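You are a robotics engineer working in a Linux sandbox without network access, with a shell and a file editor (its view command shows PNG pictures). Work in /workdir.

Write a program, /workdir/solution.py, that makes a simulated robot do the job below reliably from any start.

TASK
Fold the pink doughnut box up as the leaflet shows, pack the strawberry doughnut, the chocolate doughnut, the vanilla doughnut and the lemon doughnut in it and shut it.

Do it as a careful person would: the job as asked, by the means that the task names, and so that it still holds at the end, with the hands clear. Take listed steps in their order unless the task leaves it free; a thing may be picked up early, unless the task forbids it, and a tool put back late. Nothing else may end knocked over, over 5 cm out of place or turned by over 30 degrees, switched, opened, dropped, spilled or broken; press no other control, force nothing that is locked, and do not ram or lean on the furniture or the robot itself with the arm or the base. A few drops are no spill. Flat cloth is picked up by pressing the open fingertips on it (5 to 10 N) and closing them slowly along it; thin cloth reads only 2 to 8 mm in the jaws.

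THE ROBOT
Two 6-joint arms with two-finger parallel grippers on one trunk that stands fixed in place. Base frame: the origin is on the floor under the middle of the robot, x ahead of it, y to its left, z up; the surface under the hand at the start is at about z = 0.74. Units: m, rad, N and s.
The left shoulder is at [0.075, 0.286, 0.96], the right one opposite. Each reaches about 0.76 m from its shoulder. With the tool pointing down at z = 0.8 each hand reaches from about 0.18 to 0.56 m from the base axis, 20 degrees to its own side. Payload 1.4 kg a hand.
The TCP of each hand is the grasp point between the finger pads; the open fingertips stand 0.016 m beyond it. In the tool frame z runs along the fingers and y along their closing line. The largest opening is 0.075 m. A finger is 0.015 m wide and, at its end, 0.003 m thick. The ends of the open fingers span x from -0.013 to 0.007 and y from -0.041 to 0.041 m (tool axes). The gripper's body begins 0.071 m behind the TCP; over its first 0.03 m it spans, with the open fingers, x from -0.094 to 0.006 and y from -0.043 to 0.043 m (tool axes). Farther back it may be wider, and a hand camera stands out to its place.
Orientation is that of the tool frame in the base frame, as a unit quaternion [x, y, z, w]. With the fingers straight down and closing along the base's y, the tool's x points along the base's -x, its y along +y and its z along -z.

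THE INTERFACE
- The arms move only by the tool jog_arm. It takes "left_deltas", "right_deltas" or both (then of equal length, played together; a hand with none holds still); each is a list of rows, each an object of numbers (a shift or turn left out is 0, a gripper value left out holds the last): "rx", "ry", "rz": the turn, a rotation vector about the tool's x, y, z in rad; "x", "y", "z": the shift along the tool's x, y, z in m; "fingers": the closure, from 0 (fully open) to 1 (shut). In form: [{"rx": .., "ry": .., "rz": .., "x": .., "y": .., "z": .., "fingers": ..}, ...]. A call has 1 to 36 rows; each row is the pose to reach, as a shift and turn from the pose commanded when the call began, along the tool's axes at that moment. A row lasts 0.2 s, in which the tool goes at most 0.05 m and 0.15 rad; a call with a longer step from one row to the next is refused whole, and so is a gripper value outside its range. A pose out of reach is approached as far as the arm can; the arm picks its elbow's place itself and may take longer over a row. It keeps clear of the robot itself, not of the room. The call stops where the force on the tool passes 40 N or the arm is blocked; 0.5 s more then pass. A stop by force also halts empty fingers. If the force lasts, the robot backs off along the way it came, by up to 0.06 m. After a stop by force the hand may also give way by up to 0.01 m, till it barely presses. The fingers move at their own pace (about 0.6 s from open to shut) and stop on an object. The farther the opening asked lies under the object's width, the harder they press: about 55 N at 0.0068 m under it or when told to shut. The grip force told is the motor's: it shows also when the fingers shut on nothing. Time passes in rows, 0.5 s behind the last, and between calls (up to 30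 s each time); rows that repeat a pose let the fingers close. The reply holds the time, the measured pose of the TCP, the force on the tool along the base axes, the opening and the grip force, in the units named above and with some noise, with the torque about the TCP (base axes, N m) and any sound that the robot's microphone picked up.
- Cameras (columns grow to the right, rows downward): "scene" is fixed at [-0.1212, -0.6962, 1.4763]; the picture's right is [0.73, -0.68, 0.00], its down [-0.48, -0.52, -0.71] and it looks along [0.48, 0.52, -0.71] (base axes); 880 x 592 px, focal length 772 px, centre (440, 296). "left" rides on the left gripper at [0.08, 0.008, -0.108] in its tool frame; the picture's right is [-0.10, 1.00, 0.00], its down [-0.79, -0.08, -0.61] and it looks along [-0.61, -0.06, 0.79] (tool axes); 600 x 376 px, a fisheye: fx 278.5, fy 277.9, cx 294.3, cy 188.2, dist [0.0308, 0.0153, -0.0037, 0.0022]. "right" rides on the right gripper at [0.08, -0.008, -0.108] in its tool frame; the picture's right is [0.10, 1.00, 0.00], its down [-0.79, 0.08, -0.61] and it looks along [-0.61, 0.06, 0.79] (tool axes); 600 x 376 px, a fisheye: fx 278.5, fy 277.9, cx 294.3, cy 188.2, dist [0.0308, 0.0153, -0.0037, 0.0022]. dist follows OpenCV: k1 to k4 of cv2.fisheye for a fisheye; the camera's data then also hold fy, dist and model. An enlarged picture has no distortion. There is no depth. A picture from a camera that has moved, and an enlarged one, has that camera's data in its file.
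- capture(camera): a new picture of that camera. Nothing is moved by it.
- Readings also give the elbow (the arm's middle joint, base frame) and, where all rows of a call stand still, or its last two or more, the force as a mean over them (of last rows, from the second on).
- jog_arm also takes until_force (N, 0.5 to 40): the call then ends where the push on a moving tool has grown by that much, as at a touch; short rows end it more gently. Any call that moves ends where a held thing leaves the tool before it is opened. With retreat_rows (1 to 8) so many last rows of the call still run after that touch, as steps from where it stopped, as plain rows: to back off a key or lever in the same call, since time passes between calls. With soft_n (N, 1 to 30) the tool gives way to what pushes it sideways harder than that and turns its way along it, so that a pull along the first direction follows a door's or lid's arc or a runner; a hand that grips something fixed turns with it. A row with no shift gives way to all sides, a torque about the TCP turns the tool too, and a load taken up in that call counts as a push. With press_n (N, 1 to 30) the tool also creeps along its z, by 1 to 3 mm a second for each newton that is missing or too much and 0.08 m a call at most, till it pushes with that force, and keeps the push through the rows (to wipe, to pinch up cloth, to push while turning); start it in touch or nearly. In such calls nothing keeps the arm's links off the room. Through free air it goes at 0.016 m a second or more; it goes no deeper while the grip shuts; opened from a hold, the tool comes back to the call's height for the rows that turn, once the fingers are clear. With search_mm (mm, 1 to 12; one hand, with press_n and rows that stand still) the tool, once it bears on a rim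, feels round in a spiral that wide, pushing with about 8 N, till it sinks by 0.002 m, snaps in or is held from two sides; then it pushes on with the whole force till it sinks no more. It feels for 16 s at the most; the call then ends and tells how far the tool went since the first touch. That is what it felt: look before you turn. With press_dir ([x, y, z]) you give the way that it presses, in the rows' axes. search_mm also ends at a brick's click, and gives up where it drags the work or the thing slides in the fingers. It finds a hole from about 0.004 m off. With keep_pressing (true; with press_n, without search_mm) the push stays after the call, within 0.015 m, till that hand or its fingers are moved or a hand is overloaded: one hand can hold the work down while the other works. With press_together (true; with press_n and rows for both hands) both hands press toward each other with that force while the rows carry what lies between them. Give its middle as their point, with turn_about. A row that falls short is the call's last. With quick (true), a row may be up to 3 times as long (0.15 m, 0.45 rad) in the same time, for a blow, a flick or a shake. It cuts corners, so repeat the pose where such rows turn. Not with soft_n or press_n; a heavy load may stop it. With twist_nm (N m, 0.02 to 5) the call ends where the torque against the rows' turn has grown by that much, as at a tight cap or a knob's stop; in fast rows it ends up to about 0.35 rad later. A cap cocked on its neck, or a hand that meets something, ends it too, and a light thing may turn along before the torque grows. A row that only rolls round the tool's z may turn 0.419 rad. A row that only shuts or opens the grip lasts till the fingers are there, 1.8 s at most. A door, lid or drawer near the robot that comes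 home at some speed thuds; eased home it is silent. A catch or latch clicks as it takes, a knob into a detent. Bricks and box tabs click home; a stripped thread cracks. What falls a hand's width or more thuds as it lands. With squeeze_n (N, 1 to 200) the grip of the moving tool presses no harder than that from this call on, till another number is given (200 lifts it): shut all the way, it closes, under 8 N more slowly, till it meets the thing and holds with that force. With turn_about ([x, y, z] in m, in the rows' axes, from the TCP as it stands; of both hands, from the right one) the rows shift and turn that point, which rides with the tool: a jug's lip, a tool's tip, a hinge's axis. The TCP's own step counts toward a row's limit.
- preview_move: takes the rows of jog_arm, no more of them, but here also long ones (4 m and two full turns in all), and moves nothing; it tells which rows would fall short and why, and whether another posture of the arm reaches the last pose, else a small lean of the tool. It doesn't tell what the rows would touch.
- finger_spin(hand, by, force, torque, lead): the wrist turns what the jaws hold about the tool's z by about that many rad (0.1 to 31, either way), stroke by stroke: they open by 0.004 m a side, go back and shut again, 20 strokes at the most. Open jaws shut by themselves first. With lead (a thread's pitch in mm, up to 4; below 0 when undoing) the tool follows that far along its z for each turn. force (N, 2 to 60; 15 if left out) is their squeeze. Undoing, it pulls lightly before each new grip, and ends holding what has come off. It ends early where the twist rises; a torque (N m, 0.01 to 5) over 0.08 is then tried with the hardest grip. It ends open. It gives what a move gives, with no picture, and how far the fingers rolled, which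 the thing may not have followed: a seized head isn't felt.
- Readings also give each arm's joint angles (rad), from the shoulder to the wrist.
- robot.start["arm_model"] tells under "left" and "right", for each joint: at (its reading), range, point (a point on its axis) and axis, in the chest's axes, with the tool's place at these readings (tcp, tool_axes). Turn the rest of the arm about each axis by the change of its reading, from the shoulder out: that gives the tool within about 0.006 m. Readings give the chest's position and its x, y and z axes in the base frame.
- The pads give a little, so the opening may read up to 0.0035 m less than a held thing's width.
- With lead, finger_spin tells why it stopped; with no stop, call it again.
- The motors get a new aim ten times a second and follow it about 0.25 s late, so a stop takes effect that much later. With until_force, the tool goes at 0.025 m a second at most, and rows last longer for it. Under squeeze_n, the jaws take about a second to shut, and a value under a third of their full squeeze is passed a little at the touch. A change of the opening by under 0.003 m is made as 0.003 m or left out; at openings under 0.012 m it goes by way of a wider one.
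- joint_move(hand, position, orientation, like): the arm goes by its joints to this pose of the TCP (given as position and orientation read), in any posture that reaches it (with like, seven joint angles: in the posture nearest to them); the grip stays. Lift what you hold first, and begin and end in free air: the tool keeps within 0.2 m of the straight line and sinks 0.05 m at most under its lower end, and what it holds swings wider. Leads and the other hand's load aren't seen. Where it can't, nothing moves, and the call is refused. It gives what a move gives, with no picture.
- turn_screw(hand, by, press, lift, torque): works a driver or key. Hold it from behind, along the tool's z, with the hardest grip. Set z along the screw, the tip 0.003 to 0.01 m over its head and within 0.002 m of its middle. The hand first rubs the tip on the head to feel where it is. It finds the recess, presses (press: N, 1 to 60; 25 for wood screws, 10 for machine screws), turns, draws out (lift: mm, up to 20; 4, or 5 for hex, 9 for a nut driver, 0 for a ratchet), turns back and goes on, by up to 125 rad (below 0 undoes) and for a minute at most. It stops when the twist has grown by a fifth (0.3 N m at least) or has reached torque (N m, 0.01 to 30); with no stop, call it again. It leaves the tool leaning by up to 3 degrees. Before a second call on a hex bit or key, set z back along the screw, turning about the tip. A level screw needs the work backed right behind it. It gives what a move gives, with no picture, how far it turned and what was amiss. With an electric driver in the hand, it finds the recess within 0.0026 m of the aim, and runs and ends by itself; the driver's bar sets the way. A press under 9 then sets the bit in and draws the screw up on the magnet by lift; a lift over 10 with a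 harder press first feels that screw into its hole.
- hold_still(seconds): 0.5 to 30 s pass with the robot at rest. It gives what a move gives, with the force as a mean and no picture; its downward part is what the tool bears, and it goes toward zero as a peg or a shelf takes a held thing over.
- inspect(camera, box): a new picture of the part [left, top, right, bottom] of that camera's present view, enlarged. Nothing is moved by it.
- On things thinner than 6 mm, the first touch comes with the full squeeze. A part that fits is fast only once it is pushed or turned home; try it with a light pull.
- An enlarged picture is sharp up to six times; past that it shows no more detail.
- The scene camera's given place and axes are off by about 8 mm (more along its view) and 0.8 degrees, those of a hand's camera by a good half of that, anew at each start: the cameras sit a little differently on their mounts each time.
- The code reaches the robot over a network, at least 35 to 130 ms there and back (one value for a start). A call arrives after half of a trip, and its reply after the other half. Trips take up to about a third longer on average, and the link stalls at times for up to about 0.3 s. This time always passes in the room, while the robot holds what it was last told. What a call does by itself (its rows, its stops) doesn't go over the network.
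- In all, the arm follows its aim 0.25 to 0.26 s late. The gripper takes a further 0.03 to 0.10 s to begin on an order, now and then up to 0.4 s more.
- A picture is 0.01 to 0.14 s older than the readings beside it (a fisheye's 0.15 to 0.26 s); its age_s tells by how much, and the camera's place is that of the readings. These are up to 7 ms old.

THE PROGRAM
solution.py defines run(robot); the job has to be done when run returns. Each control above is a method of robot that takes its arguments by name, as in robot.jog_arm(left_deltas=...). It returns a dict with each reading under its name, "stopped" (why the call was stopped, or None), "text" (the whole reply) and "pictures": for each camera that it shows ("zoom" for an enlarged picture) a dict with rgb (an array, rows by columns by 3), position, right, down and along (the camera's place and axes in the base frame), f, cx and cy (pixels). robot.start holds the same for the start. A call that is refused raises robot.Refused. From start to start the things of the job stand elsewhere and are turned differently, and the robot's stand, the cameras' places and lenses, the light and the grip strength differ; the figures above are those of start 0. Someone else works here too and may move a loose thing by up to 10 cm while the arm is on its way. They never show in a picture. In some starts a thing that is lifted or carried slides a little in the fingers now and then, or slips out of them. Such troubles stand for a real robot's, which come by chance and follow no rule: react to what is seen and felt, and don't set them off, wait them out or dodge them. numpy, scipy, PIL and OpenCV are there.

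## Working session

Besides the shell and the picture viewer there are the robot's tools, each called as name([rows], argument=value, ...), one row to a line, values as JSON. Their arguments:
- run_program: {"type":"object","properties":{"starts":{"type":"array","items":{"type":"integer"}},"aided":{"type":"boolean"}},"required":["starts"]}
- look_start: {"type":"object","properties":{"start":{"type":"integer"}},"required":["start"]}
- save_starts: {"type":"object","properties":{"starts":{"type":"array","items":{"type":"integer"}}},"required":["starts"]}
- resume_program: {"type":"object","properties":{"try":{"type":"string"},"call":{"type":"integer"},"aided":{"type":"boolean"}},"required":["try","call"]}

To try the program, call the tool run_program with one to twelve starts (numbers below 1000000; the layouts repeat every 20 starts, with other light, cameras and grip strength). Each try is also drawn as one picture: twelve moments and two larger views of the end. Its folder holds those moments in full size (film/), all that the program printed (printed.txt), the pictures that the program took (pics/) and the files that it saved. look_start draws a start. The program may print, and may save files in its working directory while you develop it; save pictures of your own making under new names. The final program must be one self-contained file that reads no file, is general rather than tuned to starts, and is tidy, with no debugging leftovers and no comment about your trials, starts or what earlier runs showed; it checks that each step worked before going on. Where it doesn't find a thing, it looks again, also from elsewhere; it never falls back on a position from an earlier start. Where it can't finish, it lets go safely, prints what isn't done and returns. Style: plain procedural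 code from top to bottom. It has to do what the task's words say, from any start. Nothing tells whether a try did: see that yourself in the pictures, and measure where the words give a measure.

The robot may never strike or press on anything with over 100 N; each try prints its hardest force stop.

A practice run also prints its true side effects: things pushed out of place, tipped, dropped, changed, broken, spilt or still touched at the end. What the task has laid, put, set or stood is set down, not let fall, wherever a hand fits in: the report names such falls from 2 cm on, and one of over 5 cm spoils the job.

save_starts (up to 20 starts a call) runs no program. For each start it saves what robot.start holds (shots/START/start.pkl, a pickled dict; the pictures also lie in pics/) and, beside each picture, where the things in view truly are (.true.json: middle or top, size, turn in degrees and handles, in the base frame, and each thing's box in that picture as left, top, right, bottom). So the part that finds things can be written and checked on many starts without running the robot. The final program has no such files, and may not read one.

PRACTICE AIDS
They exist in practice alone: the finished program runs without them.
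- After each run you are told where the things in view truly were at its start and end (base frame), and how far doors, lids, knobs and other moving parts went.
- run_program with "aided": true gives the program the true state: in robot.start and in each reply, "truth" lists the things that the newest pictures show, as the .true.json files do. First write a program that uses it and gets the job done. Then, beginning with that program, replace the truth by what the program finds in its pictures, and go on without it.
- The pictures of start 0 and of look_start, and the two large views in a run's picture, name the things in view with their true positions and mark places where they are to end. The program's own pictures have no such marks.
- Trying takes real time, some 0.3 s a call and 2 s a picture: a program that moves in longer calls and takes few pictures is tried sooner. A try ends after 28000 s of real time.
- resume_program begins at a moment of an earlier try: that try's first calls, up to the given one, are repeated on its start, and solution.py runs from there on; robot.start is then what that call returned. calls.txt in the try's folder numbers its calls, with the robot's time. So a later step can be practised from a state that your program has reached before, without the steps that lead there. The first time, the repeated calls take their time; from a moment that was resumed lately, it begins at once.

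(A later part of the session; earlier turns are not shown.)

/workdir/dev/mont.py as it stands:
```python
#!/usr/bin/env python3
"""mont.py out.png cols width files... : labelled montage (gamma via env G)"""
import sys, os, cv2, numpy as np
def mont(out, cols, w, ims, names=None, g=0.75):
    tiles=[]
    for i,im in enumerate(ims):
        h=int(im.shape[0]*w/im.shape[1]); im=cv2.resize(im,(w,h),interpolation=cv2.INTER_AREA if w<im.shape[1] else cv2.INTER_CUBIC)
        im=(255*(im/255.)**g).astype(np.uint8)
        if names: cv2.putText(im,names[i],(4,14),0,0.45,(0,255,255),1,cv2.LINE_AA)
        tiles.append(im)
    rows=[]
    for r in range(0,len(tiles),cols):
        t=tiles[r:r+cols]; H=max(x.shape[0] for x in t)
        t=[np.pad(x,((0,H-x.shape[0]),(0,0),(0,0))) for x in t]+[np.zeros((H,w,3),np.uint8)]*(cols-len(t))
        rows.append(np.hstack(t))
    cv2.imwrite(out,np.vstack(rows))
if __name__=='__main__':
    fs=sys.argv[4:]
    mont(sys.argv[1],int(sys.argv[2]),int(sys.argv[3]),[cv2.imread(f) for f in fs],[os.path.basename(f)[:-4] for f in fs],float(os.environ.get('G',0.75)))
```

View /workdir/m.png

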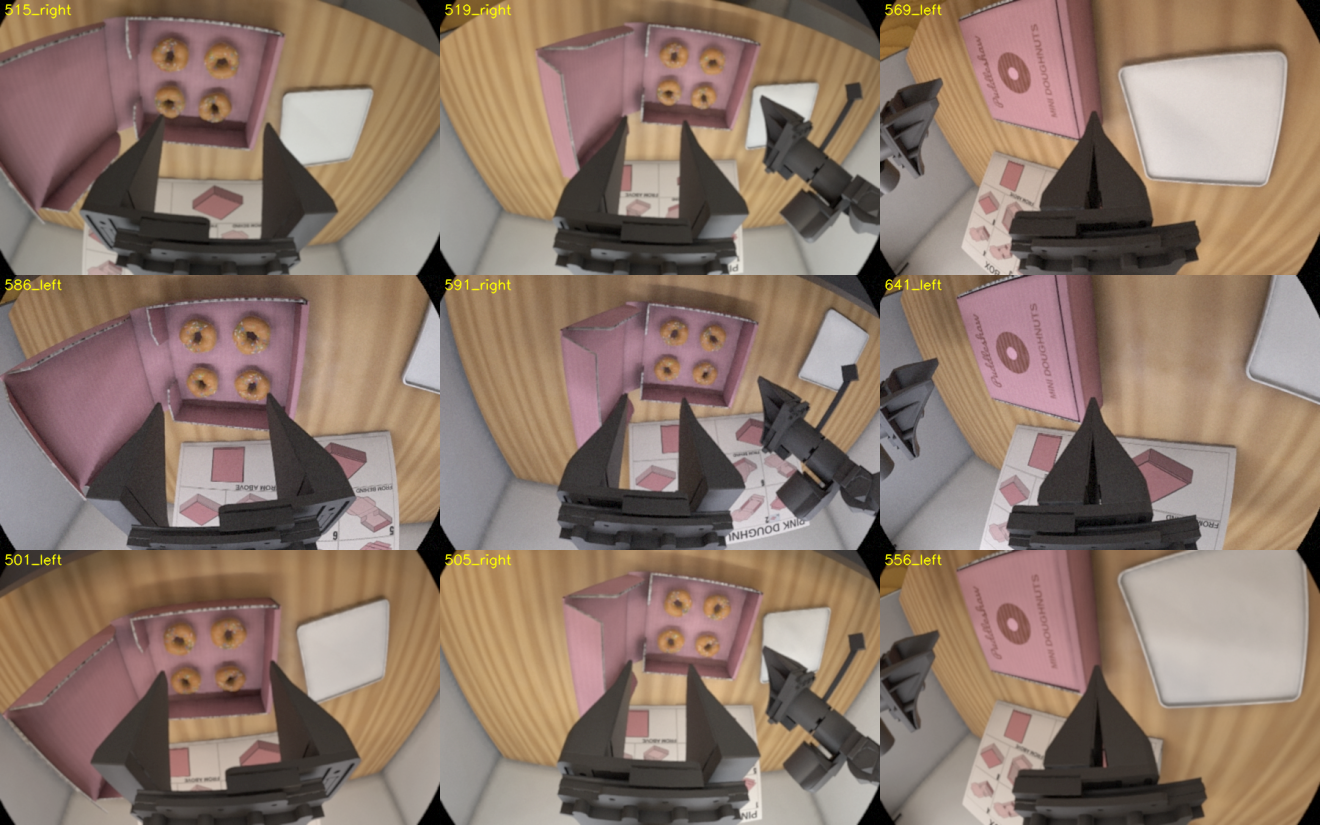

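```bash
cd /workdir && python3 dev/mont.py m.png 3 500 runs/093_start145/pics/{425,442,444,457,459,461,468,470,472}_left.png; cat src/d_sweets.py
```

```text
# ---------------------------------------------------------------- seeing the tray and the doughnuts

GRID_STEP = 0.002
GRID = np.dstack(np.meshgrid(np.arange(0.06, 0.72, GRID_STEP), np.arange(-0.56, 0.56, GRID_STEP), indexing="ij"))
TRAY_HALF, DOUGHNUT_RADIUS, DOUGHNUT_MIDDLE = 0.09, 0.026, 0.0145


def top_view(S, camera, picture, height):
    """The picture laid on a level grid this high over the table: its colours, and where they can be trusted."""
    V = camera_model(S, camera, picture)(S["x"])
    points = np.dstack([GRID, np.full(GRID.shape[:2], TABLE + height)])
    pixels = project(picture, apply(inverse(V), points))
    rgb = cv2.GaussianBlur(picture["rgb"].astype(np.float32), (0, 0), 0.7)
    dark = np.uint8(rgb.max(axis=2) < 0.5 * np.percentile(rgb.max(axis=2), 70)) & (np.ptp(rgb, axis=2) < 25)
    labels = cv2.connectedComponents(dark)[1]
    robot = (labels > 0) & (np.bincount(labels.ravel())[labels] > 1500)
    clear = cv2.erode(np.float32(~robot), np.ones((5, 5)), borderValue=0)
    steep = np.linalg.norm(points[..., :2] - V[:2, 3], axis=2) < 1.6 * (V[2, 3] - TABLE)
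    return np.dstack([sample(rgb[..., k], pixels) for k in range(3)]), (sample(clear, pixels) > 0.99) & steep


def warmth(rgb):
    """How far a colour lies from grey toward orange."""
    return (rgb[..., 0] - rgb[..., 2]) / (rgb[..., 0] + 20)


def offsets(reach):
    """The grid's x and y within this reach of a middle cell."""
    steps = GRID_STEP * np.arange(-int(reach / GRID_STEP), int(reach / GRID_STEP) + 1)
    return np.meshgrid(steps, steps, indexing="ij")


def mean_over(image, clear, shape):
    """For each cell the image's mean over the clear part of a shape laid there, and the share that is clear."""
    total, share = (cv2.filter2D(np.float32(layer), -1, np.float32(shape / shape.sum()), borderType=cv2.BORDER_CONSTANT)
                    for layer in (image * clear, clear))
    return total / np.maximum(share, 0.01), share


def see_tray(S, camera, picture):
    """The corners of the grey tray, or None."""
    rgb, clear = top_view(S, camera, picture, 0.006)
    x, y = offsets(1.7 * TRAY_HALF)
    best = (0.2, None)
    for yaw in np.radians(np.arange(-45, 45, 5)):
        out = np.abs([x * np.cos(yaw) + y * np.sin(yaw), y * np.cos(yaw) - x * np.sin(yaw)]).max(axis=0) - TRAY_HALF
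        (rim, a), (table, b) = (mean_over(warmth(rgb), clear, np.abs(out - band) < 0.006) for band in (-0.007, 0.007))
        score = (table - rim) * (np.minimum(a, b) > 0.55)
        if score.max() > best[0]:
            corners = TRAY_HALF * np.array([(1, 1, 0), (1, -1, 0), (-1, -1, 0), (-1, 1, 0)])
            best = score.max(), apply(on_table(*GRID.reshape(-1, 2)[score.argmax()], yaw), corners)[:, :2]
    return best[1]


def see_doughnuts(S, camera, picture):
    """The middles of the orange rings that have a dark hole, the plainest first."""
    rgb, clear = top_view(S, camera, picture, DOUGHNUT_MIDDLE)
    orange, bright = warmth(rgb), cv2.GaussianBlur(rgb[..., 0], (0, 0), 0.8)
    wood = S["wood"].setdefault(camera, np.median(orange[clear & (orange > 0.33)]))
    radius = np.hypot(*offsets(0.04))
    ring, around = (radius > 0.012) & (radius < 0.026), (radius > 0.028) & (radius < 0.038)
    (dough, a), (ground, b) = (mean_over(np.clip(orange - wood, -0.12, 0.14), clear, shape) for shape in (ring, around))
    darkest = cv2.erode(np.where(clear, bright, 255), np.uint8(np.hypot(*offsets(0.008)) < 0.009))
    hole = 1 - darkest / (mean_over(bright, clear, ring)[0] + 1)
    score = (dough - ground) * (dough > 0.01) * (hole > 0.2) * (a > 0.65) * (b > 0.5)
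    middles = []
    S["dbg2"] = (rgb, clear, dough, score.copy(), hole)  #dev
    while score.max() > 0.04:
        cell = np.unravel_index(score.argmax(), score.shape)
        distance = np.linalg.norm(GRID - GRID[cell], axis=2)
        weight = np.maximum(score - 0.85 * score[cell], 0) * (distance < 0.015)
        middles.append(np.tensordot(weight, GRID, 2) / weight.sum())
        score[distance < 0.04] = 0
    return middles
```

View /workdir/m.png

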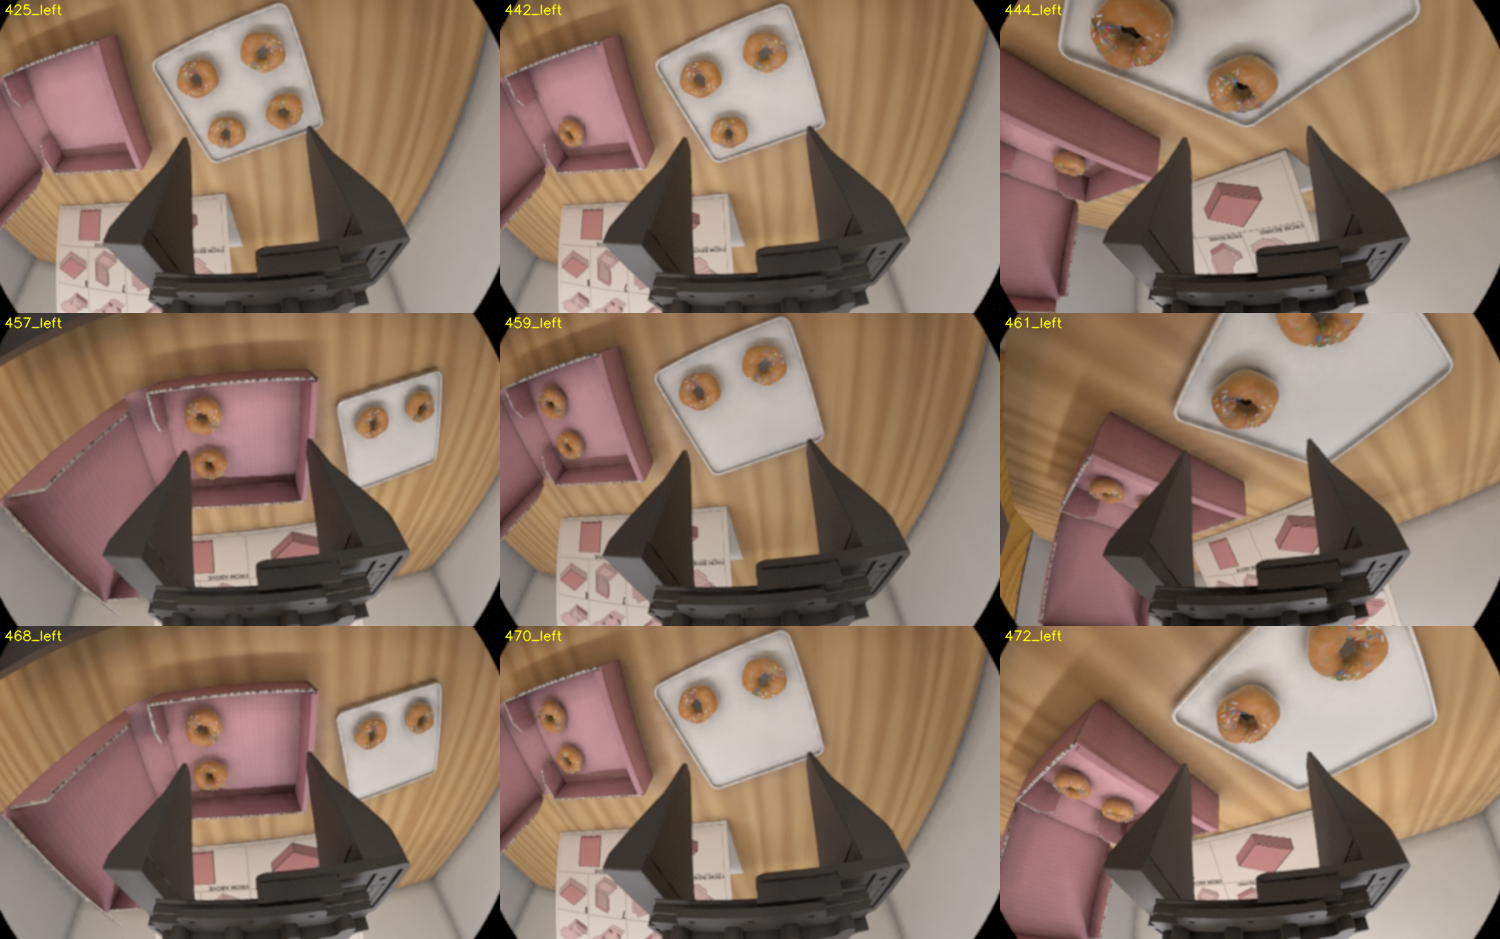

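```bash
cd /workdir && cmp solution.py final_091.py && cat > solution.py <<'EOF'
import numpy as np
def show(r, label):
    print(label, r['time'], r['left_position'], r['left_orientation'], r['left_wrist_force'], r['left_grip_width'], r['left_gripper_force'], r['stopped'], r.get('heard'))
def truth(robot):
    r = robot.capture(camera='left')
    print('   ', [(t['name'][:5], t.get('centre'), t.get('tilt'), t.get('size')) for t in r.get('truth', []) if t['name'].endswith((' doughnut', 'tray', 'box'))])
def run(robot):
    show(robot.start, 'start'); truth(robot)
    r = robot.jog_arm(left_deltas=[dict(fingers=1.0)] * 9, squeeze_n=3.3)
    show(r, 'shut'); print(r['text'][-300:]); truth(robot)
    show(robot.hold_still(seconds=1), 'held')
EOF
```

```text
(no output)
```

resume_program(try="093_start145", call=411, aided=true)

```text
start 145: the program ran to its end; ended at 828 s after 4 calls; force stops 0; side effects: mini chocolate broken; mini chocolate is still touched; picture: runs/094_start145/film.png
truly, at the start (base frame, m): pink doughnut box middle [0.382, -0.197, 0.741], turned 158.0 degrees; strawberry doughnut middle [0.313, 0.171, 0.755], turned -163.0 degrees; pink doughnut box inside top [0.382, -0.199, 0.743], turned 158.0 degrees; chocolate doughnut middle [0.339, 0.089, 0.755], turned -93.0 degrees; vanilla doughnut middle [0.395, 0.196, 0.754], turned -22.0 degrees; lemon doughnut middle [0.42, 0.115, 0.755], turned 47.0 degrees; doughnut tray middle [0.367, 0.143, 0.745], turned -73.0 degrees; pink doughnut box right front ear middle [0.322, -0.04, 0.741], turned to -0.0 degrees (shut 90.0, open 0.0); pink doughnut box right side middle [0.275, -0.153, 0.741], turned to 0.0 degrees (shut 90.0, open 0.0); pink doughnut box front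 wall middle [0.428, -0.085, 0.741], turned to -0.0 degrees (shut 90.0, open 0.0); pink doughnut box wall top middle [0.438, -0.06, 0.741], turned to 0.0 degrees (shut 90.0, open 0.0); pink doughnut box inner wall middle [0.449, -0.035, 0.741], turned to 0.0 degrees (shut 90.0, open 0.0); pink doughnut box right back ear middle [0.23, -0.264, 0.741], turned to 0.0 degrees (shut 90.0, open 0.0); pink doughnut box back wall middle [0.336, -0.309, 0.741], turned to 0.0 degrees (shut 90.0, open 0.0); pink doughnut box left front ear middle [0.536, -0.127, 0.741], turned to -0.0 degrees (shut 90.0, open 0.0); pink doughnut box left side middle [0.489, -0.241, 0.741], turned to 0.0 degrees (shut 90.0, open 0.0)
truly, at the end (base frame, m): pink doughnut box middle [0.352, -0.107, 0.741], turned 179.0 degrees; strawberry doughnut middle [0.313, 0.171, 0.755], turned -163.0 degrees; chocolate doughnut middle [0.338, 0.087, 0.755], turned -91.0 degrees; vanilla doughnut middle [0.389, -0.152, 0.753], turned -57.0 degrees; lemon doughnut middle [0.311, -0.148, 0.754], turned -76.0 degrees; doughnut tray middle [0.367, 0.143, 0.745], turned -73.0 degrees; pink doughnut box front wall middle [0.354, -0.01, 0.766], turned to 89.6 degrees (shut 90.0, open 0.0); pink doughnut box wall top middle [0.354, -0.014, 0.79], turned to 75.3 degrees (shut 90.0, open 0.0); pink doughnut box inner wall middle [0.354, -0.017, 0.768], turned to 103.6 degrees (shut 90.0, open 0.0); pink doughnut box right front ear middle [0.291, -0.012, 0.766], turned to 89.6 degrees (shut 90.0, open 0.0); pink doughnut box lid flap middle [0.348, -0.255, 0.963], turned to 78.7 degrees (shut 90.0, open 0.0); pink doughnut box right side middle [0.26, -0.105, 0.766], turned to 88.7 degrees (shut 90.0, open 0.0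); pink doughnut box lid middle [0.348, -0.255, 0.865], turned to 33.9 degrees (shut 90.0, open 0.0); pink doughnut box right lid wing middle [0.262, -0.235, 0.872], turned to 91.5 degrees (shut 90.0, open 0.0); pink doughnut box left lid wing middle [0.436, -0.24, 0.872], turned to 90.1 degrees (shut 90.0, open 0.0); pink doughnut box right back ear middle [0.285, -0.199, 0.766], turned to 89.9 degrees (shut 90.0, open 0.0)
truly, parts that move: pink doughnut box right front ear turns from 90 (shut) to 0 (open) degrees: -0 at the start, -2.2 to 153.7 on the way, 89.6 at the end; pink doughnut box right side turns from 90 (shut) to 0 (open) degrees: 0 at the start, 0 to 136 on the way, 88.7 at the end; pink doughnut box front wall turns from 90 (shut) to 0 (open) degrees: -0 at the start, -1.5 to 91.1 on the way, 89.6 at the end; pink doughnut box wall top turns from 90 (shut) to 0 (open) degrees: 0 at the start, -0.3 to 80.7 on the way, 75.3 at the end; pink doughnut box inner wall turns from 90 (shut) to 0 (open) degrees: 0 at the start, 0 to 123.2 on the way, 103.6 at the end; pink doughnut box right back ear turns from 90 (shut) to 0 (open) degrees: 0 at the start, -2.3 to 153.8 on the way, 89.9 at the end; pink doughnut box back wall turns from 90 (shut) to 0 (open) degrees: 0 at the start, -0.5 to 90.5 on the way, 45 at the end; pink doughnut box left front ear turns from 90 (shut) to 0 (open) degrees: -0 at the start, -12.6 to 154.1 on the way, 89.6 at the end
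start 821.6 [0.3301, 0.0768, 0.7707] [0.316, 0.925, -0.063, 0.2] [0.6, 0.4, 1.4] 0.07 0.1 None None
    [('pink ', [0.352, -0.107, 0.741], 0, [0.183, 0.193, 0.003]), ('straw', [0.313, 0.171, 0.755], 2, [0.052, 0.052, 0.022]), ('choco', [0.339, 0.089, 0.755], 2, [0.054, 0.05, 0.022]), ('vanil', [0.389, -0.152, 0.753], 1, [0.055, 0.05, 0.021]), ('lemon', [0.311, -0.148, 0.754], 2, [0.052, 0.052, 0.022]), ('dough', [0.367, 0.143, 0.745], 0, [0.18, 0.18, 0.011])]
shut 826.1 [0.3297, 0.0767, 0.7703] [0.317, 0.925, -0.062, 0.199] [-1.1, 0.1, 2.1] 0.0376 14.8 None None
4
right_gripper_force: 0.1
right_joint angles: [-0.396, 0.264, 0.0, 1.325, 1.471, 1.6, -0.382]
right_elbow: [0.142, -0.334, 1.2151]
left joints allow a turn about the tool's z of: [2.094, -2.094]
chest position: [0.0001, 0.0001, 0.9599]
chest axes: [[1.0, 0.0, 0.0], [0.0, 1.0, 0.0], [0.0, 0.0, 1.0]]
    [('pink ', [0.352, -0.107, 0.741], 0, [0.183, 0.193, 0.003]), ('straw', [0.313, 0.171, 0.755], 2, [0.052, 0.052, 0.022]), ('choco', [0.338, 0.087, 0.755], 2, [0.054, 0.05, 0.022]), ('vanil', [0.389, -0.152, 0.753], 1, [0.055, 0.05, 0.021]), ('lemon', [0.311, -0.148, 0.754], 2, [0.052, 0.052, 0.022]), ('dough', [0.367, 0.143, 0.745], 0, [0.18, 0.18, 0.011])]
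held 827.8 [0.3298, 0.0767, 0.7702] [0.317, 0.925, -0.062, 0.199] [-1.1, 0.8, 2.8] 0.0378 6.0 None None
```

```bash
cd /workdir && cp final_091.py solution.py && cat runs/094_start145/printed.txt; ls runs/094_start145/pics; python3 dev/mont.py m.png 2 700 runs/094_start145/pics/*_left.png
```

```text
start 821.6 [0.3301, 0.0768, 0.7707] [0.316, 0.925, -0.063, 0.2] [0.6, 0.4, 1.4] 0.07 0.1 None None
    [('pink ', [0.352, -0.107, 0.741], 0, [0.183, 0.193, 0.003]), ('straw', [0.313, 0.171, 0.755], 2, [0.052, 0.052, 0.022]), ('choco', [0.339, 0.089, 0.755], 2, [0.054, 0.05, 0.022]), ('vanil', [0.389, -0.152, 0.753], 1, [0.055, 0.05, 0.021]), ('lemon', [0.311, -0.148, 0.754], 2, [0.052, 0.052, 0.022]), ('dough', [0.367, 0.143, 0.745], 0, [0.18, 0.18, 0.011])]
shut 826.1 [0.3297, 0.0767, 0.7703] [0.317, 0.925, -0.062, 0.199] [-1.1, 0.1, 2.1] 0.0376 14.8 None None
4
right_gripper_force: 0.1
right_joint angles: [-0.396, 0.264, 0.0, 1.325, 1.471, 1.6, -0.382]
right_elbow: [0.142, -0.334, 1.2151]
left joints allow a turn about the tool's z of: [2.094, -2.094]
chest position: [0.0001, 0.0001, 0.9599]
chest axes: [[1.0, 0.0, 0.0], [0.0, 1.0, 0.0], [0.0, 0.0, 1.0]]
    [('pink ', [0.352, -0.107, 0.741], 0, [0.183, 0.193, 0.003]), ('straw', [0.313, 0.171, 0.755], 2, [0.052, 0.052, 0.022]), ('choco', [0.338, 0.087, 0.755], 2, [0.054, 0.05, 0.022]), ('vanil', [0.389, -0.152, 0.753], 1, [0.055, 0.05, 0.021]), ('lemon', [0.311, -0.148, 0.754], 2, [0.052, 0.052, 0.022]), ('dough', [0.367, 0.143, 0.745], 0, [0.18, 0.18, 0.011])]
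held 827.8 [0.3298, 0.0767, 0.7702] [0.317, 0.925, -0.062, 0.199] [-1.1, 0.8, 2.8] 0.0378 6.0 None None
465_left.json
465_left.png
467_left.json
467_left.png
```

View /workdir/m.png

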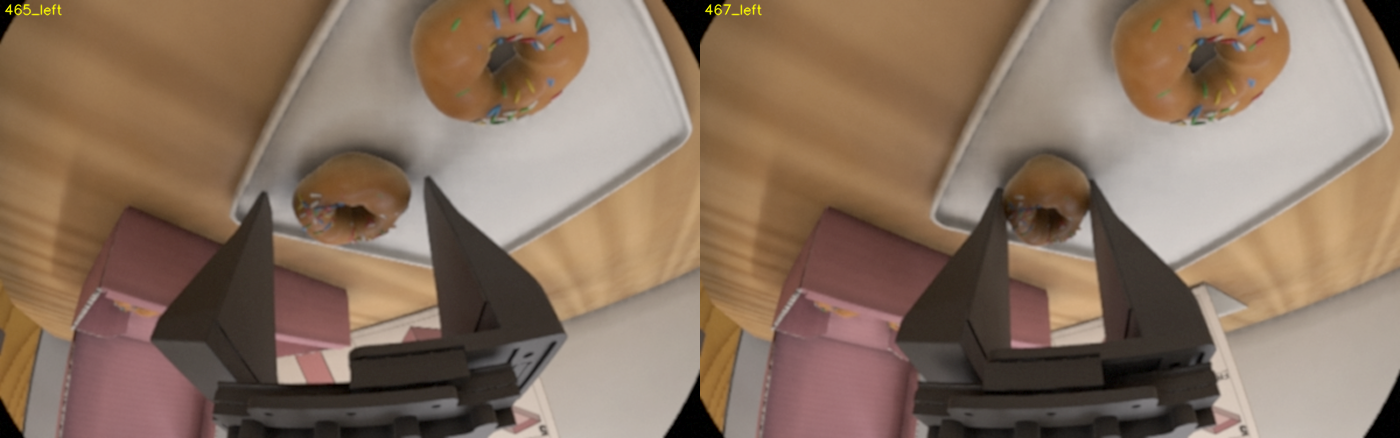

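```bash
cd /workdir; grep -h " gripped w.*tip" runs/0[6-8]*/printed.txt | awk '{print $4, $5, $(NF-6), $(NF-5)}' | sed 's/\[.*//' | cut -c1-18 | tr '\n' ';' | cut -c1-1800; cat > solution.py <<'EOF'
import numpy as np
def show(r, label):
    print(label, r['time'], r['left_grip_width'], r['left_gripper_force'], r['stopped'])
def run(robot):
    show(robot.start, 'start')
    for w in (0.057, 0.0538, 0.0506, 0.0474, 0.0442):
        r = robot.jog_arm(left_deltas=[dict(fingers=1 - w / 0.075)] * 3, squeeze_n=3.3)
        show(r, w)
        if r['left_gripper_force'] > 2.8:
            break
    for _ in range(3):
        show(robot.hold_still(seconds=0.5), 'held')
    robot.capture(camera='left')
EOF
```

```text
42.6 3.4 vani ;40.5 2.1 stra ;44.8 2.3 7.1] stra;44.7 3.0 7.2] stra;41.4 5.4 6.4] stra;44.8 2.9 6.7] stra;44.7 2.5 6.7] stra;45.4 2.0 7.3] stra;44.8 2.3 7.3] stra;42.1 4.4 8.3] stra;46.1 2.6 lemo ;45.1 2.9 5.1] choc;42.1 4.2 vani ;44.2 4.4 lemo ;45.6 2.5 choc ;44.8 4.2 choc ;47.6 2.3 stra ;43.9 3.9 8.9] vani;45.3 4.6 ] lemo;45.6 2.8 10.5] cho;44.5 2.2 choc ;42.8 2.4 4.9] stra;45.8 2.8 8.8] vani;45.5 2.4 stra ;48.1 2.6 lemo ;47.6 2.5 choc ;44.5 1.8 6.9] stra;47.3 2.6 4.7] choc;47.6 2.2 ] lemo;47.6 2.9 6.1] vani;46.4 2.8 ] vani;44.8 5.4 7.2] lemo;44.8 2.5 7.7] choc;47.9 2.7 ] stra;44.3 2.9 8.8] vani;47.7 2.1 6.7] lemo;45.0 3.3 7.1] choc;48.8 2.2 stra ;47.4 2.5 lemo ;47.6 2.7 vani ;0.0 0.0 choc ;47.6 2.3 choc ;41.2 5.5 stra ;
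```

resume_program(try="093_start145", call=411, aided=true)

```text
start 145: the program ran to its end; ended at 832 s after 8 calls; force stops 0; side effects: mini chocolate is still touched; picture: runs/095_start145/film.png
truly, at the start (base frame, m): pink doughnut box middle [0.382, -0.197, 0.741], turned 158.0 degrees; strawberry doughnut middle [0.313, 0.171, 0.755], turned -163.0 degrees; pink doughnut box inside top [0.382, -0.199, 0.743], turned 158.0 degrees; chocolate doughnut middle [0.339, 0.089, 0.755], turned -93.0 degrees; vanilla doughnut middle [0.395, 0.196, 0.754], turned -22.0 degrees; lemon doughnut middle [0.42, 0.115, 0.755], turned 47.0 degrees; doughnut tray middle [0.367, 0.143, 0.745], turned -73.0 degrees; pink doughnut box right front ear middle [0.322, -0.04, 0.741], turned to -0.0 degrees (shut 90.0, open 0.0); pink doughnut box right side middle [0.275, -0.153, 0.741], turned to 0.0 degrees (shut 90.0, open 0.0); pink doughnut box front wall middle [0.428, -0.085, 0.741], turned to -0.0 degrees (shut 90.0, open 0.0); pink doughnut box wall top middle [0.438, -0.06, 0.741], turned to 0.0 degrees (shut 90.0, open 0.0); pink doughnut box inner wall middle [0.449, -0.035, 0.741], turned to 0.0 degrees (shut 90.0, open 0.0); pink doughnut box right back ear middle [0.23, -0.264, 0.741], turned to 0.0 degrees (shut 90.0, open 0.0); pink doughnut box back wall middle [0.336, -0.309, 0.741], turned to 0.0 degrees (shut 90.0, open 0.0); pink doughnut box left front ear middle [0.536, -0.127, 0.741], turned to -0.0 degrees (shut 90.0, open 0.0); pink doughnut box left side middle [0.489, -0.241, 0.741], turned to 0.0 degrees (shut 90.0, open 0.0)
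truly, at the end (base frame, m): pink doughnut box middle [0.352, -0.107, 0.741], turned 179.0 degrees; strawberry doughnut middle [0.313, 0.171, 0.755], turned -163.0 degrees; chocolate doughnut middle [0.338, 0.087, 0.755], turned -91.0 degrees; lemon doughnut middle [0.311, -0.148, 0.754], turned -76.0 degrees; doughnut tray middle [0.367, 0.143, 0.745], turned -73.0 degrees; pink doughnut box front wall middle [0.354, -0.01, 0.766], turned to 89.6 degrees (shut 90.0, open 0.0); pink doughnut box wall top middle [0.354, -0.014, 0.79], turned to 75.3 degrees (shut 90.0, open 0.0); pink doughnut box inner wall middle [0.354, -0.017, 0.768], turned to 103.6 degrees (shut 90.0, open 0.0); pink doughnut box right front ear middle [0.291, -0.012, 0.766], turned to 89.6 degrees (shut 90.0, open 0.0); pink doughnut box lid flap middle [0.348, -0.255, 0.963], turned to 78.7 degrees (shut 90.0, open 0.0); pink doughnut box right side middle [0.26, -0.105, 0.766], turned to 88.7 degrees (shut 90.0, open 0.0); pink doughnut box left side middle [0.444, -0.109, 0.766], turned to 88.7 degrees (shut 90.0, open 0.0); pink doughnut box lid middle [0.348, -0.255, 0.865], turned to 33.9 degrees (shut 90.0, open 0.0); pink doughnut box right lid wing middle [0.262, -0.235, 0.872], turned to 91.5 degrees (shut 90.0, open 0.0); pink doughnut box left lid wing middle [0.436, -0.24, 0.872], turned to 90.1 degrees (shut 90.0, open 0.0); pink doughnut box right back ear middle [0.285, -0.199, 0.766], turned to 89.9 degrees (shut 90.0, open 0.0)
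truly, parts that move: pink doughnut box right front ear turns from 90 (shut) to 0 (open) degrees: -0 at the start, -0 to 89.6 on the way, 89.6 at the end; pink doughnut box right side turns from 90 (shut) to 0 (open) degrees: 0 at the start, 0 to 88.7 on the way, 88.7 at the end; pink doughnut box front wall turns from 90 (shut) to 0 (open) degrees: -0 at the start, -0 to 89.6 on the way, 89.6 at the end; pink doughnut box wall top turns from 90 (shut) to 0 (open) degrees: 0 at the start, 0 to 75.3 on the way, 75.3 at the end; pink doughnut box inner wall turns from 90 (shut) to 0 (open) degrees: 0 at the start, 0 to 103.6 on the way, 103.6 at the end; pink doughnut box right back ear turns from 90 (shut) to 0 (open) degrees: 0 at the start, 0 to 89.9 on the way, 89.9 at the end; pink doughnut box back wall turns from 90 (shut) to 0 (open) degrees: 0 at the start, 0 to 0 on the way, 0 at the end; pink doughnut box left front ear turns from 90 (shut) to 0 (open) degrees: -0 at the start, -0 to -0 on the way, -0 at the end
start 821.6 0.07 0.1 None
0.057 823.6 0.0581 0.1 None
0.0538 825.0 0.0539 0.0 None
0.0506 826.2 0.0502 0.4 None
0.0474 828.3 0.0396 9.2 stopped in row 3 (left hand): the held thing left the tool; the commanded pose is now the measured one
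held 829.4 0.0475 0.9 None
held 830.5 0.0475 0.7 None
held 831.6 0.0475 0.9 None
```

```bash
cd /workdir && cp final_091.py solution.py && cat runs/095_start145/printed.txt
```

```text
start 821.6 0.07 0.1 None
0.057 823.6 0.0581 0.1 None
0.0538 825.0 0.0539 0.0 None
0.0506 826.2 0.0502 0.4 None
0.0474 828.3 0.0396 9.2 stopped in row 3 (left hand): the held thing left the tool; the commanded pose is now the measured one
held 829.4 0.0475 0.9 None
held 830.5 0.0475 0.7 None
held 831.6 0.0475 0.9 None
```

```bash
cd /workdir && cat > solution.py <<'EOF'
import numpy as np
from scipy.spatial.transform import Rotation
def show(r, label):
    print(label, r['time'], r['left_grip_width'], r['left_gripper_force'], r['stopped'])
def truth(robot):
    r = robot.capture(camera='left')
    print('   ', [(t['name'][:5], t.get('centre'), t.get('tilt')) for t in r.get('truth', []) if t['name'].startswith('choc')])
def run(robot):
    show(robot.start, 'start')
    for w in np.arange(0.0555, 0.038, -0.0031):
        r = robot.jog_arm(left_deltas=[dict(fingers=1 - w / 0.075)] * 2)
        show(r, round(w, 4))
        if r['left_gripper_force'] > 1.6:
            break
    show(robot.hold_still(seconds=0.5), 'held')
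    R = Rotation.from_quat(robot.start['left_orientation']).as_matrix()
    def go(v, n):
        d = R.T @ np.array(v)
        show(robot.jog_arm(left_deltas=[dict(zip('xyz', d * (k + 1) / n)) for k in range(n)]), v); truth(robot)
    go((0, 0, 0.07), 4)
    go((0, 0.09, 0), 3)
    go((0, -0.09, 0), 3)
    for _ in range(3):
        show(robot.hold_still(seconds=3), 'held')
    go((0, 0, -0.066), 8)
    show(robot.jog_arm(left_deltas=[dict(fingers=1 - 0.062 / 0.075)] * 3), 'open')
    go((0, 0, 0.07), 4)
    go((0, 0, -0.066), 8)
    for w in np.arange(0.0535, 0.04, -0.0031):
        r = robot.jog_arm(left_deltas=[dict(fingers=1 - w / 0.075)] * 2)
        show(r, round(w, 4))
        show(robot.hold_still(seconds=0.5), '   held')
    show(robot.jog_arm(left_deltas=[dict(fingers=1 - 0.062 / 0.075)] * 3), 'open')
EOF
```

```text
(no output)
```

resume_program(try="093_start145", call=411, aided=true)

```text
start 145: the program ran to its end; ended at 863 s after 33 calls; force stops 0; side effects: none; picture: runs/096_start145/film.png
truly, at the start (base frame, m): pink doughnut box middle [0.382, -0.197, 0.741], turned 158.0 degrees; strawberry doughnut middle [0.313, 0.171, 0.755], turned -163.0 degrees; pink doughnut box inside top [0.382, -0.199, 0.743], turned 158.0 degrees; chocolate doughnut middle [0.339, 0.089, 0.755], turned -93.0 degrees; vanilla doughnut middle [0.395, 0.196, 0.754], turned -22.0 degrees; lemon doughnut middle [0.42, 0.115, 0.755], turned 47.0 degrees; doughnut tray middle [0.367, 0.143, 0.745], turned -73.0 degrees; pink doughnut box right front ear middle [0.322, -0.04, 0.741], turned to -0.0 degrees (shut 90.0, open 0.0); pink doughnut box right side middle [0.275, -0.153, 0.741], turned to 0.0 degrees (shut 90.0, open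 0.0); pink doughnut box front wall middle [0.428, -0.085, 0.741], turned to -0.0 degrees (shut 90.0, open 0.0); pink doughnut box wall top middle [0.438, -0.06, 0.741], turned to 0.0 degrees (shut 90.0, open 0.0); pink doughnut box inner wall middle [0.449, -0.035, 0.741], turned to 0.0 degrees (shut 90.0, open 0.0); pink doughnut box right back ear middle [0.23, -0.264, 0.741], turned to 0.0 degrees (shut 90.0, open 0.0); pink doughnut box back wall middle [0.336, -0.309, 0.741], turned to 0.0 degrees (shut 90.0, open 0.0); pink doughnut box left front ear middle [0.536, -0.127, 0.741], turned to -0.0 degrees (shut 90.0, open 0.0); pink doughnut box left side middle [0.489, -0.241, 0.741], turned to 0.0 degrees (shut 90.0, open 0.0)
truly, at the end (base frame, m): pink doughnut box middle [0.352, -0.107, 0.741], turned 179.0 degrees; strawberry doughnut middle [0.313, 0.17, 0.755], turned -163.0 degrees; chocolate doughnut middle [0.34, 0.083, 0.755], turned -90.0 degrees; lemon doughnut middle [0.311, -0.148, 0.754], turned -76.0 degrees; doughnut tray middle [0.367, 0.143, 0.745], turned -73.0 degrees; pink doughnut box front wall middle [0.354, -0.01, 0.766], turned to 89.6 degrees (shut 90.0, open 0.0); pink doughnut box wall top middle [0.354, -0.014, 0.79], turned to 75.3 degrees (shut 90.0, open 0.0); pink doughnut box inner wall middle [0.354, -0.017, 0.768], turned to 103.6 degrees (shut 90.0, open 0.0); pink doughnut box right front ear middle [0.291, -0.012, 0.766], turned to 89.6 degrees (shut 90.0, open 0.0); pink doughnut box lid flap middle [0.348, -0.255, 0.963], turned to 78.7 degrees (shut 90.0, open 0.0); pink doughnut box right side middle [0.26, -0.105, 0.766], turned to 88.7 degrees (shut 90.0, open 0.0); pink doughnut box left side middle [0.444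, -0.109, 0.766], turned to 88.7 degrees (shut 90.0, open 0.0); pink doughnut box lid middle [0.348, -0.255, 0.865], turned to 33.9 degrees (shut 90.0, open 0.0); pink doughnut box right lid wing middle [0.262, -0.235, 0.872], turned to 91.5 degrees (shut 90.0, open 0.0); pink doughnut box left lid wing middle [0.436, -0.24, 0.872], turned to 90.1 degrees (shut 90.0, open 0.0); pink doughnut box right back ear middle [0.285, -0.199, 0.766], turned to 89.9 degrees (shut 90.0, open 0.0)
truly, parts that move: pink doughnut box right front ear turns from 90 (shut) to 0 (open) degrees: -0 at the start, -0 to 89.6 on the way, 89.6 at the end; pink doughnut box right side turns from 90 (shut) to 0 (open) degrees: 0 at the start, 0 to 88.7 on the way, 88.7 at the end; pink doughnut box front wall turns from 90 (shut) to 0 (open) degrees: -0 at the start, -0 to 89.6 on the way, 89.6 at the end; pink doughnut box wall top turns from 90 (shut) to 0 (open) degrees: 0 at the start, 0 to 75.3 on the way, 75.3 at the end; pink doughnut box inner wall turns from 90 (shut) to 0 (open) degrees: 0 at the start, 0 to 103.6 on the way, 103.6 at the end; pink doughnut box right back ear turns from 90 (shut) to 0 (open) degrees: 0 at the start, 0 to 89.9 on the way, 89.9 at the end; pink doughnut box back wall turns from 90 (shut) to 0 (open) degrees: 0 at the start, 0 to 0 on the way, 0 at the end; pink doughnut box left front ear turns from 90 (shut) to 0 (open) degrees: -0 at the start, -0 to -0 on the way, -0 at the end
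start 821.6 0.07 0.1 None
0.0555 822.8 0.0561 0.1 None
0.0524 823.8 0.0519 0.0 None
0.0493 824.9 0.0491 0.8 stopped in row 2 (left hand): the held thing left the tool; the commanded pose is now the measured one
0.0462 825.8 0.0455 1.4 stopped in row 2 (left hand): the held thing left the tool; the commanded pose is now the measured one
0.0431 826.9 0.0431 3.4 stopped in row 2 (left hand): the held thing left the tool; the commanded pose is now the measured one
held 827.9 0.0431 3.6 None
(0, 0, 0.07) 829.3 0.0431 3.5 None
    [('choco', [0.336, 0.089, 0.815], 1)]
(0, 0.09, 0) 830.7 0.0431 3.8 None
    [('choco', [0.335, 0.173, 0.824], 2)]
(0, -0.09, 0) 832.0 0.0431 3.7 None
    [('choco', [0.335, 0.086, 0.825], 2)]
held 835.7 0.0431 3.9 None
held 839.2 0.0431 3.7 None
held 842.8 0.0431 3.4 None
(0, 0, -0.066) 845.0 0.0431 3.6 None
    [('choco', [0.339, 0.084, 0.765], 2)]
open 846.5 0.062 0.1 None
(0, 0, 0.07) 848.0 0.062 0.0 None
    [('choco', [0.34, 0.083, 0.755], 2)]
(0, 0, -0.066) 850.2 0.062 0.0 None
    [('choco', [0.34, 0.083, 0.755], 2)]
0.0535 851.6 0.053 0.1 None
   held 852.6 0.053 0.1 None
0.0504 853.7 0.0502 0.1 None
   held 854.8 0.0502 0.1 None
0.0473 856.3 0.0471 0.0 None
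   held 857.4 0.0471 0.0 None
0.0442 858.4 0.044 0.3 None
   held 859.5 0.044 0.3 None
0.0411 860.5 0.0411 0.8 None
   held 861.5 0.0411 0.4 None
open 863.3 0.0623 0.0 None
```

```bash
cd /workdir && cp final_091.py solution.py && cat runs/096_start145/printed.txt
```

```text
start 821.6 0.07 0.1 None
0.0555 822.8 0.0561 0.1 None
0.0524 823.8 0.0519 0.0 None
0.0493 824.9 0.0491 0.8 stopped in row 2 (left hand): the held thing left the tool; the commanded pose is now the measured one
0.0462 825.8 0.0455 1.4 stopped in row 2 (left hand): the held thing left the tool; the commanded pose is now the measured one
0.0431 826.9 0.0431 3.4 stopped in row 2 (left hand): the held thing left the tool; the commanded pose is now the measured one
held 827.9 0.0431 3.6 None
(0, 0, 0.07) 829.3 0.0431 3.5 None
    [('choco', [0.336, 0.089, 0.815], 1)]
(0, 0.09, 0) 830.7 0.0431 3.8 None
    [('choco', [0.335, 0.173, 0.824], 2)]
(0, -0.09, 0) 832.0 0.0431 3.7 None
    [('choco', [0.335, 0.086, 0.825], 2)]
held 835.7 0.0431 3.9 None
held 839.2 0.0431 3.7 None
held 842.8 0.0431 3.4 None
(0, 0, -0.066) 845.0 0.0431 3.6 None
    [('choco', [0.339, 0.084, 0.765], 2)]
open 846.5 0.062 0.1 None
(0, 0, 0.07) 848.0 0.062 0.0 None
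    [('choco', [0.34, 0.083, 0.755], 2)]
(0, 0, -0.066) 850.2 0.062 0.0 None
    [('choco', [0.34, 0.083, 0.755], 2)]
0.0535 851.6 0.053 0.1 None
   held 852.6 0.053 0.1 None
0.0504 853.7 0.0502 0.1 None
   held 854.8 0.0502 0.1 None
0.0473 856.3 0.0471 0.0 None
   held 857.4 0.0471 0.0 None
0.0442 858.4 0.044 0.3 None
   held 859.5 0.044 0.3 None
0.0411 860.5 0.0411 0.8 None
   held 861.5 0.0411 0.4 None
open 863.3 0.0623 0.0 None
```

```bash
cd /workdir && cat > solution.py <<'EOF'
import numpy as np
def show(r, label):
    print(label, r['time'], r['left_position'], r['left_grip_width'], r['left_gripper_force'], str(r['stopped'])[:30])
def run(robot):
    show(robot.start, 'start')
    def step(*ws):
        show(robot.jog_arm(left_deltas=[dict(fingers=1 - w / 75) for w in ws]), ws)
    step(62, 55, 47.5); step(44.4); step(62)
    step(47.5); step(44.4); step(62)
    step(56, 50.6); step(47.5); step(44.4); step(62)
    step(56, 50.6, 47.5, 44.4); step(62)
    step(47.5); step(44.4); step(62)
EOF
```

```text
(no output)
```

resume_program(try="093_start145", call=411, aided=true)

```text
start 145: the program ran to its end; ended at 839 s after 15 calls; force stops 0; side effects: mini chocolate broken; picture: runs/097_start145/film.png
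truly, at the start (base frame, m): pink doughnut box middle [0.382, -0.197, 0.741], turned 158.0 degrees; strawberry doughnut middle [0.313, 0.171, 0.755], turned -163.0 degrees; pink doughnut box inside top [0.382, -0.199, 0.743], turned 158.0 degrees; chocolate doughnut middle [0.339, 0.089, 0.755], turned -93.0 degrees; vanilla doughnut middle [0.395, 0.196, 0.754], turned -22.0 degrees; lemon doughnut middle [0.42, 0.115, 0.755], turned 47.0 degrees; doughnut tray middle [0.367, 0.143, 0.745], turned -73.0 degrees; pink doughnut box right front ear middle [0.322, -0.04, 0.741], turned to -0.0 degrees (shut 90.0, open 0.0); pink doughnut box right side middle [0.275, -0.153, 0.741], turned to 0.0 degrees (shut 90.0, open 0.0); pink doughnut box front wall middle [0.428, -0.085, 0.741], turned to -0.0 degrees (shut 90.0, open 0.0); pink doughnut box wall top middle [0.438, -0.06, 0.741], turned to 0.0 degrees (shut 90.0, open 0.0); pink doughnut box inner wall middle [0.449, -0.035, 0.741], turned to 0.0 degrees (shut 90.0, open 0.0); pink doughnut box right back ear middle [0.23, -0.264, 0.741], turned to 0.0 degrees (shut 90.0, open 0.0); pink doughnut box back wall middle [0.336, -0.309, 0.741], turned to 0.0 degrees (shut 90.0, open 0.0); pink doughnut box left front ear middle [0.536, -0.127, 0.741], turned to -0.0 degrees (shut 90.0, open 0.0); pink doughnut box left side middle [0.489, -0.241, 0.741], turned to 0.0 degrees (shut 90.0, open 0.0)
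truly, at the end (base frame, m): pink doughnut box middle [0.352, -0.107, 0.741], turned 179.0 degrees; strawberry doughnut middle [0.313, 0.171, 0.755], turned -163.0 degrees; chocolate doughnut middle [0.338, 0.087, 0.755], turned -90.0 degrees; lemon doughnut middle [0.311, -0.148, 0.754], turned -76.0 degrees; doughnut tray middle [0.367, 0.143, 0.745], turned -73.0 degrees; pink doughnut box front wall middle [0.354, -0.01, 0.766], turned to 89.6 degrees (shut 90.0, open 0.0); pink doughnut box wall top middle [0.354, -0.014, 0.79], turned to 75.3 degrees (shut 90.0, open 0.0); pink doughnut box inner wall middle [0.354, -0.017, 0.768], turned to 103.6 degrees (shut 90.0, open 0.0); pink doughnut box right front ear middle [0.291, -0.012, 0.766], turned to 89.6 degrees (shut 90.0, open 0.0); pink doughnut box lid flap middle [0.348, -0.255, 0.963], turned to 78.7 degrees (shut 90.0, open 0.0); pink doughnut box right side middle [0.26, -0.105, 0.766], turned to 88.7 degrees (shut 90.0, open 0.0); pink doughnut box left side middle [0.444, -0.109, 0.766], turned to 88.7 degrees (shut 90.0, open 0.0); pink doughnut box lid middle [0.348, -0.255, 0.865], turned to 33.9 degrees (shut 90.0, open 0.0); pink doughnut box right lid wing middle [0.262, -0.235, 0.872], turned to 91.5 degrees (shut 90.0, open 0.0); pink doughnut box left lid wing middle [0.436, -0.24, 0.872], turned to 90.1 degrees (shut 90.0, open 0.0); pink doughnut box right back ear middle [0.285, -0.199, 0.766], turned to 89.9 degrees (shut 90.0, open 0.0)
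truly, parts that move: pink doughnut box right front ear turns from 90 (shut) to 0 (open) degrees: -0 at the start, -0 to 89.6 on the way, 89.6 at the end; pink doughnut box right side turns from 90 (shut) to 0 (open) degrees: 0 at the start, 0 to 88.7 on the way, 88.7 at the end; pink doughnut box front wall turns from 90 (shut) to 0 (open) degrees: -0 at the start, -0 to 89.6 on the way, 89.6 at the end; pink doughnut box wall top turns from 90 (shut) to 0 (open) degrees: 0 at the start, 0 to 75.3 on the way, 75.3 at the end; pink doughnut box inner wall turns from 90 (shut) to 0 (open) degrees: 0 at the start, 0 to 103.6 on the way, 103.6 at the end; pink doughnut box right back ear turns from 90 (shut) to 0 (open) degrees: 0 at the start, 0 to 89.9 on the way, 89.9 at the end; pink doughnut box back wall turns from 90 (shut) to 0 (open) degrees: 0 at the start, 0 to 0 on the way, 0 at the end; pink doughnut box left front ear turns from 90 (shut) to 0 (open) degrees: -0 at the start, -0 to -0 on the way, -0 at the end
start 821.6 [0.3301, 0.0768, 0.7707] 0.07 0.1 None
(62, 55, 47.5) 823.2 [0.3299, 0.0765, 0.7705] 0.0473 0.7 stopped in row 3 (left hand): 
(44.4,) 824.1 [0.3304, 0.0768, 0.7709] 0.0438 2.8 stopped in row 1 (left hand): 
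(62,) 825.1 [0.3305, 0.077, 0.7709] 0.0618 0.2 None
(47.5,) 826.2 [0.3306, 0.0773, 0.771] 0.0471 0.9 stopped in row 1 (left hand): 
(44.4,) 827.4 [0.3306, 0.0774, 0.7711] 0.0444 2.9 stopped in row 1 (left hand): 
(62,) 828.6 [0.3307, 0.0774, 0.7711] 0.0625 0.1 None
(56, 50.6) 829.8 [0.3307, 0.0774, 0.7711] 0.0506 0.1 None
(47.5,) 831.1 [0.3307, 0.0774, 0.7711] 0.0466 1.1 stopped in row 1 (left hand): 
(44.4,) 832.2 [0.3307, 0.0774, 0.7711] 0.0442 2.9 stopped in row 1 (left hand): 
(62,) 833.2 [0.3307, 0.0774, 0.7711] 0.0623 0.1 None
(56, 50.6, 47.5, 44.4) 834.5 [0.3307, 0.0774, 0.7711] 0.0442 0.0 stopped in row 4 (left hand): 
(62,) 835.5 [0.3307, 0.0774, 0.7711] 0.0623 0.0 None
(47.5,) 836.5 [0.3307, 0.0774, 0.7711] 0.0473 0.5 None
(44.4,) 837.5 [0.3307, 0.0774, 0.7711] 0.0436 0.9 stopped in row 1 (left hand): 
(62,) 838.5 [0.3307, 0.0774, 0.7711] 0.0616 0.1 None
```

```bash
cd /workdir && cp final_091.py solution.py && cat runs/097_start145/printed.txt; sed -n '/^def note_readings/,/^def /p;/^def new_state/,/^def /p' src/c_model.py; ls runs/*/S7.pkl | tail -5
```

```text
start 821.6 [0.3301, 0.0768, 0.7707] 0.07 0.1 None
(62, 55, 47.5) 823.2 [0.3299, 0.0765, 0.7705] 0.0473 0.7 stopped in row 3 (left hand): 
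(44.4,) 824.1 [0.3304, 0.0768, 0.7709] 0.0438 2.8 stopped in row 1 (left hand): 
(62,) 825.1 [0.3305, 0.077, 0.7709] 0.0618 0.2 None
(47.5,) 826.2 [0.3306, 0.0773, 0.771] 0.0471 0.9 stopped in row 1 (left hand): 
(44.4,) 827.4 [0.3306, 0.0774, 0.7711] 0.0444 2.9 stopped in row 1 (left hand): 
(62,) 828.6 [0.3307, 0.0774, 0.7711] 0.0625 0.1 None
(56, 50.6) 829.8 [0.3307, 0.0774, 0.7711] 0.0506 0.1 None
(47.5,) 831.1 [0.3307, 0.0774, 0.7711] 0.0466 1.1 stopped in row 1 (left hand): 
(44.4,) 832.2 [0.3307, 0.0774, 0.7711] 0.0442 2.9 stopped in row 1 (left hand): 
(62,) 833.2 [0.3307, 0.0774, 0.7711] 0.0623 0.1 None
(56, 50.6, 47.5, 44.4) 834.5 [0.3307, 0.0774, 0.7711] 0.0442 0.0 stopped in row 4 (left hand): 
(62,) 835.5 [0.3307, 0.0774, 0.7711] 0.0623 0.0 None
(47.5,) 836.5 [0.3307, 0.0774, 0.7711] 0.0473 0.5 None
(44.4,) 837.5 [0.3307, 0.0774, 0.7711] 0.0436 0.9 stopped in row 1 (left hand): 
(62,) 838.5 [0.3307, 0.0774, 0.7711] 0.0616 0.1 None
def new_state(robot):
    start = robot.start
    guess = np.r_[ARM_GUESS, ARM_GUESS, np.zeros(6), 0.36, -0.18, 0.0, np.zeros(len(CREASES))]
    doubt = np.r_[ARM_DOUBT, ARM_DOUBT, 0.007, 0.007, 0.012, [0.012] * 3, 0.1, 0.1, 0.5, [0.002] * len(CREASES)]
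    S = {"robot": robot, "x": guess, "P": np.diag(doubt ** 2),
         "q": {}, "aim": {}, "width": {}, "mount": {}, "drag": {}, "way": {}, "push": {}, "astray": set(),
         "clicks": 0, "carrying": False, "wood": {}}
    note_readings(S, start)
    S["aimed width"] = dict(S["width"])
    for hand in HANDS:
        S["aim"][hand] = S["q"][hand].copy()
        S["mount"][hand] = inverse(tool_read(start, hand)) @ camera_frame(start["pictures"][hand])
        S["drag"][hand] = np.array([np.zeros(6), np.ones(6)])
        S["way"][hand], S["push"][hand] = np.zeros(6), np.zeros(3)
        # Whatever the joints' errors, at the start the tool lies within some millimetres of its reading.
        observe(S, lambda x: true_tool({**S, "x": x}, hand)[:3, 3], start[hand + "_position"], (0.003, 0.005, 0.003))
    return S


def observe(S, model, value, noise):
def note_readings(S, reply):
    S["reply"] = reply
    for hand in HANDS:
        q = joints_read(reply, hand)
        T, points, axes = arm_chain(hand, q)
        J = np.c_[np.cross(axes, T[:3, 3] - points) / 0.0002, axes / 0.0015].T
        miss = np.r_[(reply[hand + "_position"] - T[:3, 3]) / 0.0002,
                     untwist(tool_read(reply, hand) @ inverse(T))[3:] / 0.0015]
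        S["q"][hand] = q + np.linalg.solve(J.T @ J + np.eye(6) / 0.0015 ** 2, J.T @ miss)
        S["width"][hand] = reply[hand + "_grip_width"]


def push_torques(hand, q, push):
runs/072_start17/S7.pkl
runs/072_start19/S7.pkl
runs/076_start115/S7.pkl
runs/076_start9/S7.pkl
runs/080_start110/S7.pkl
```

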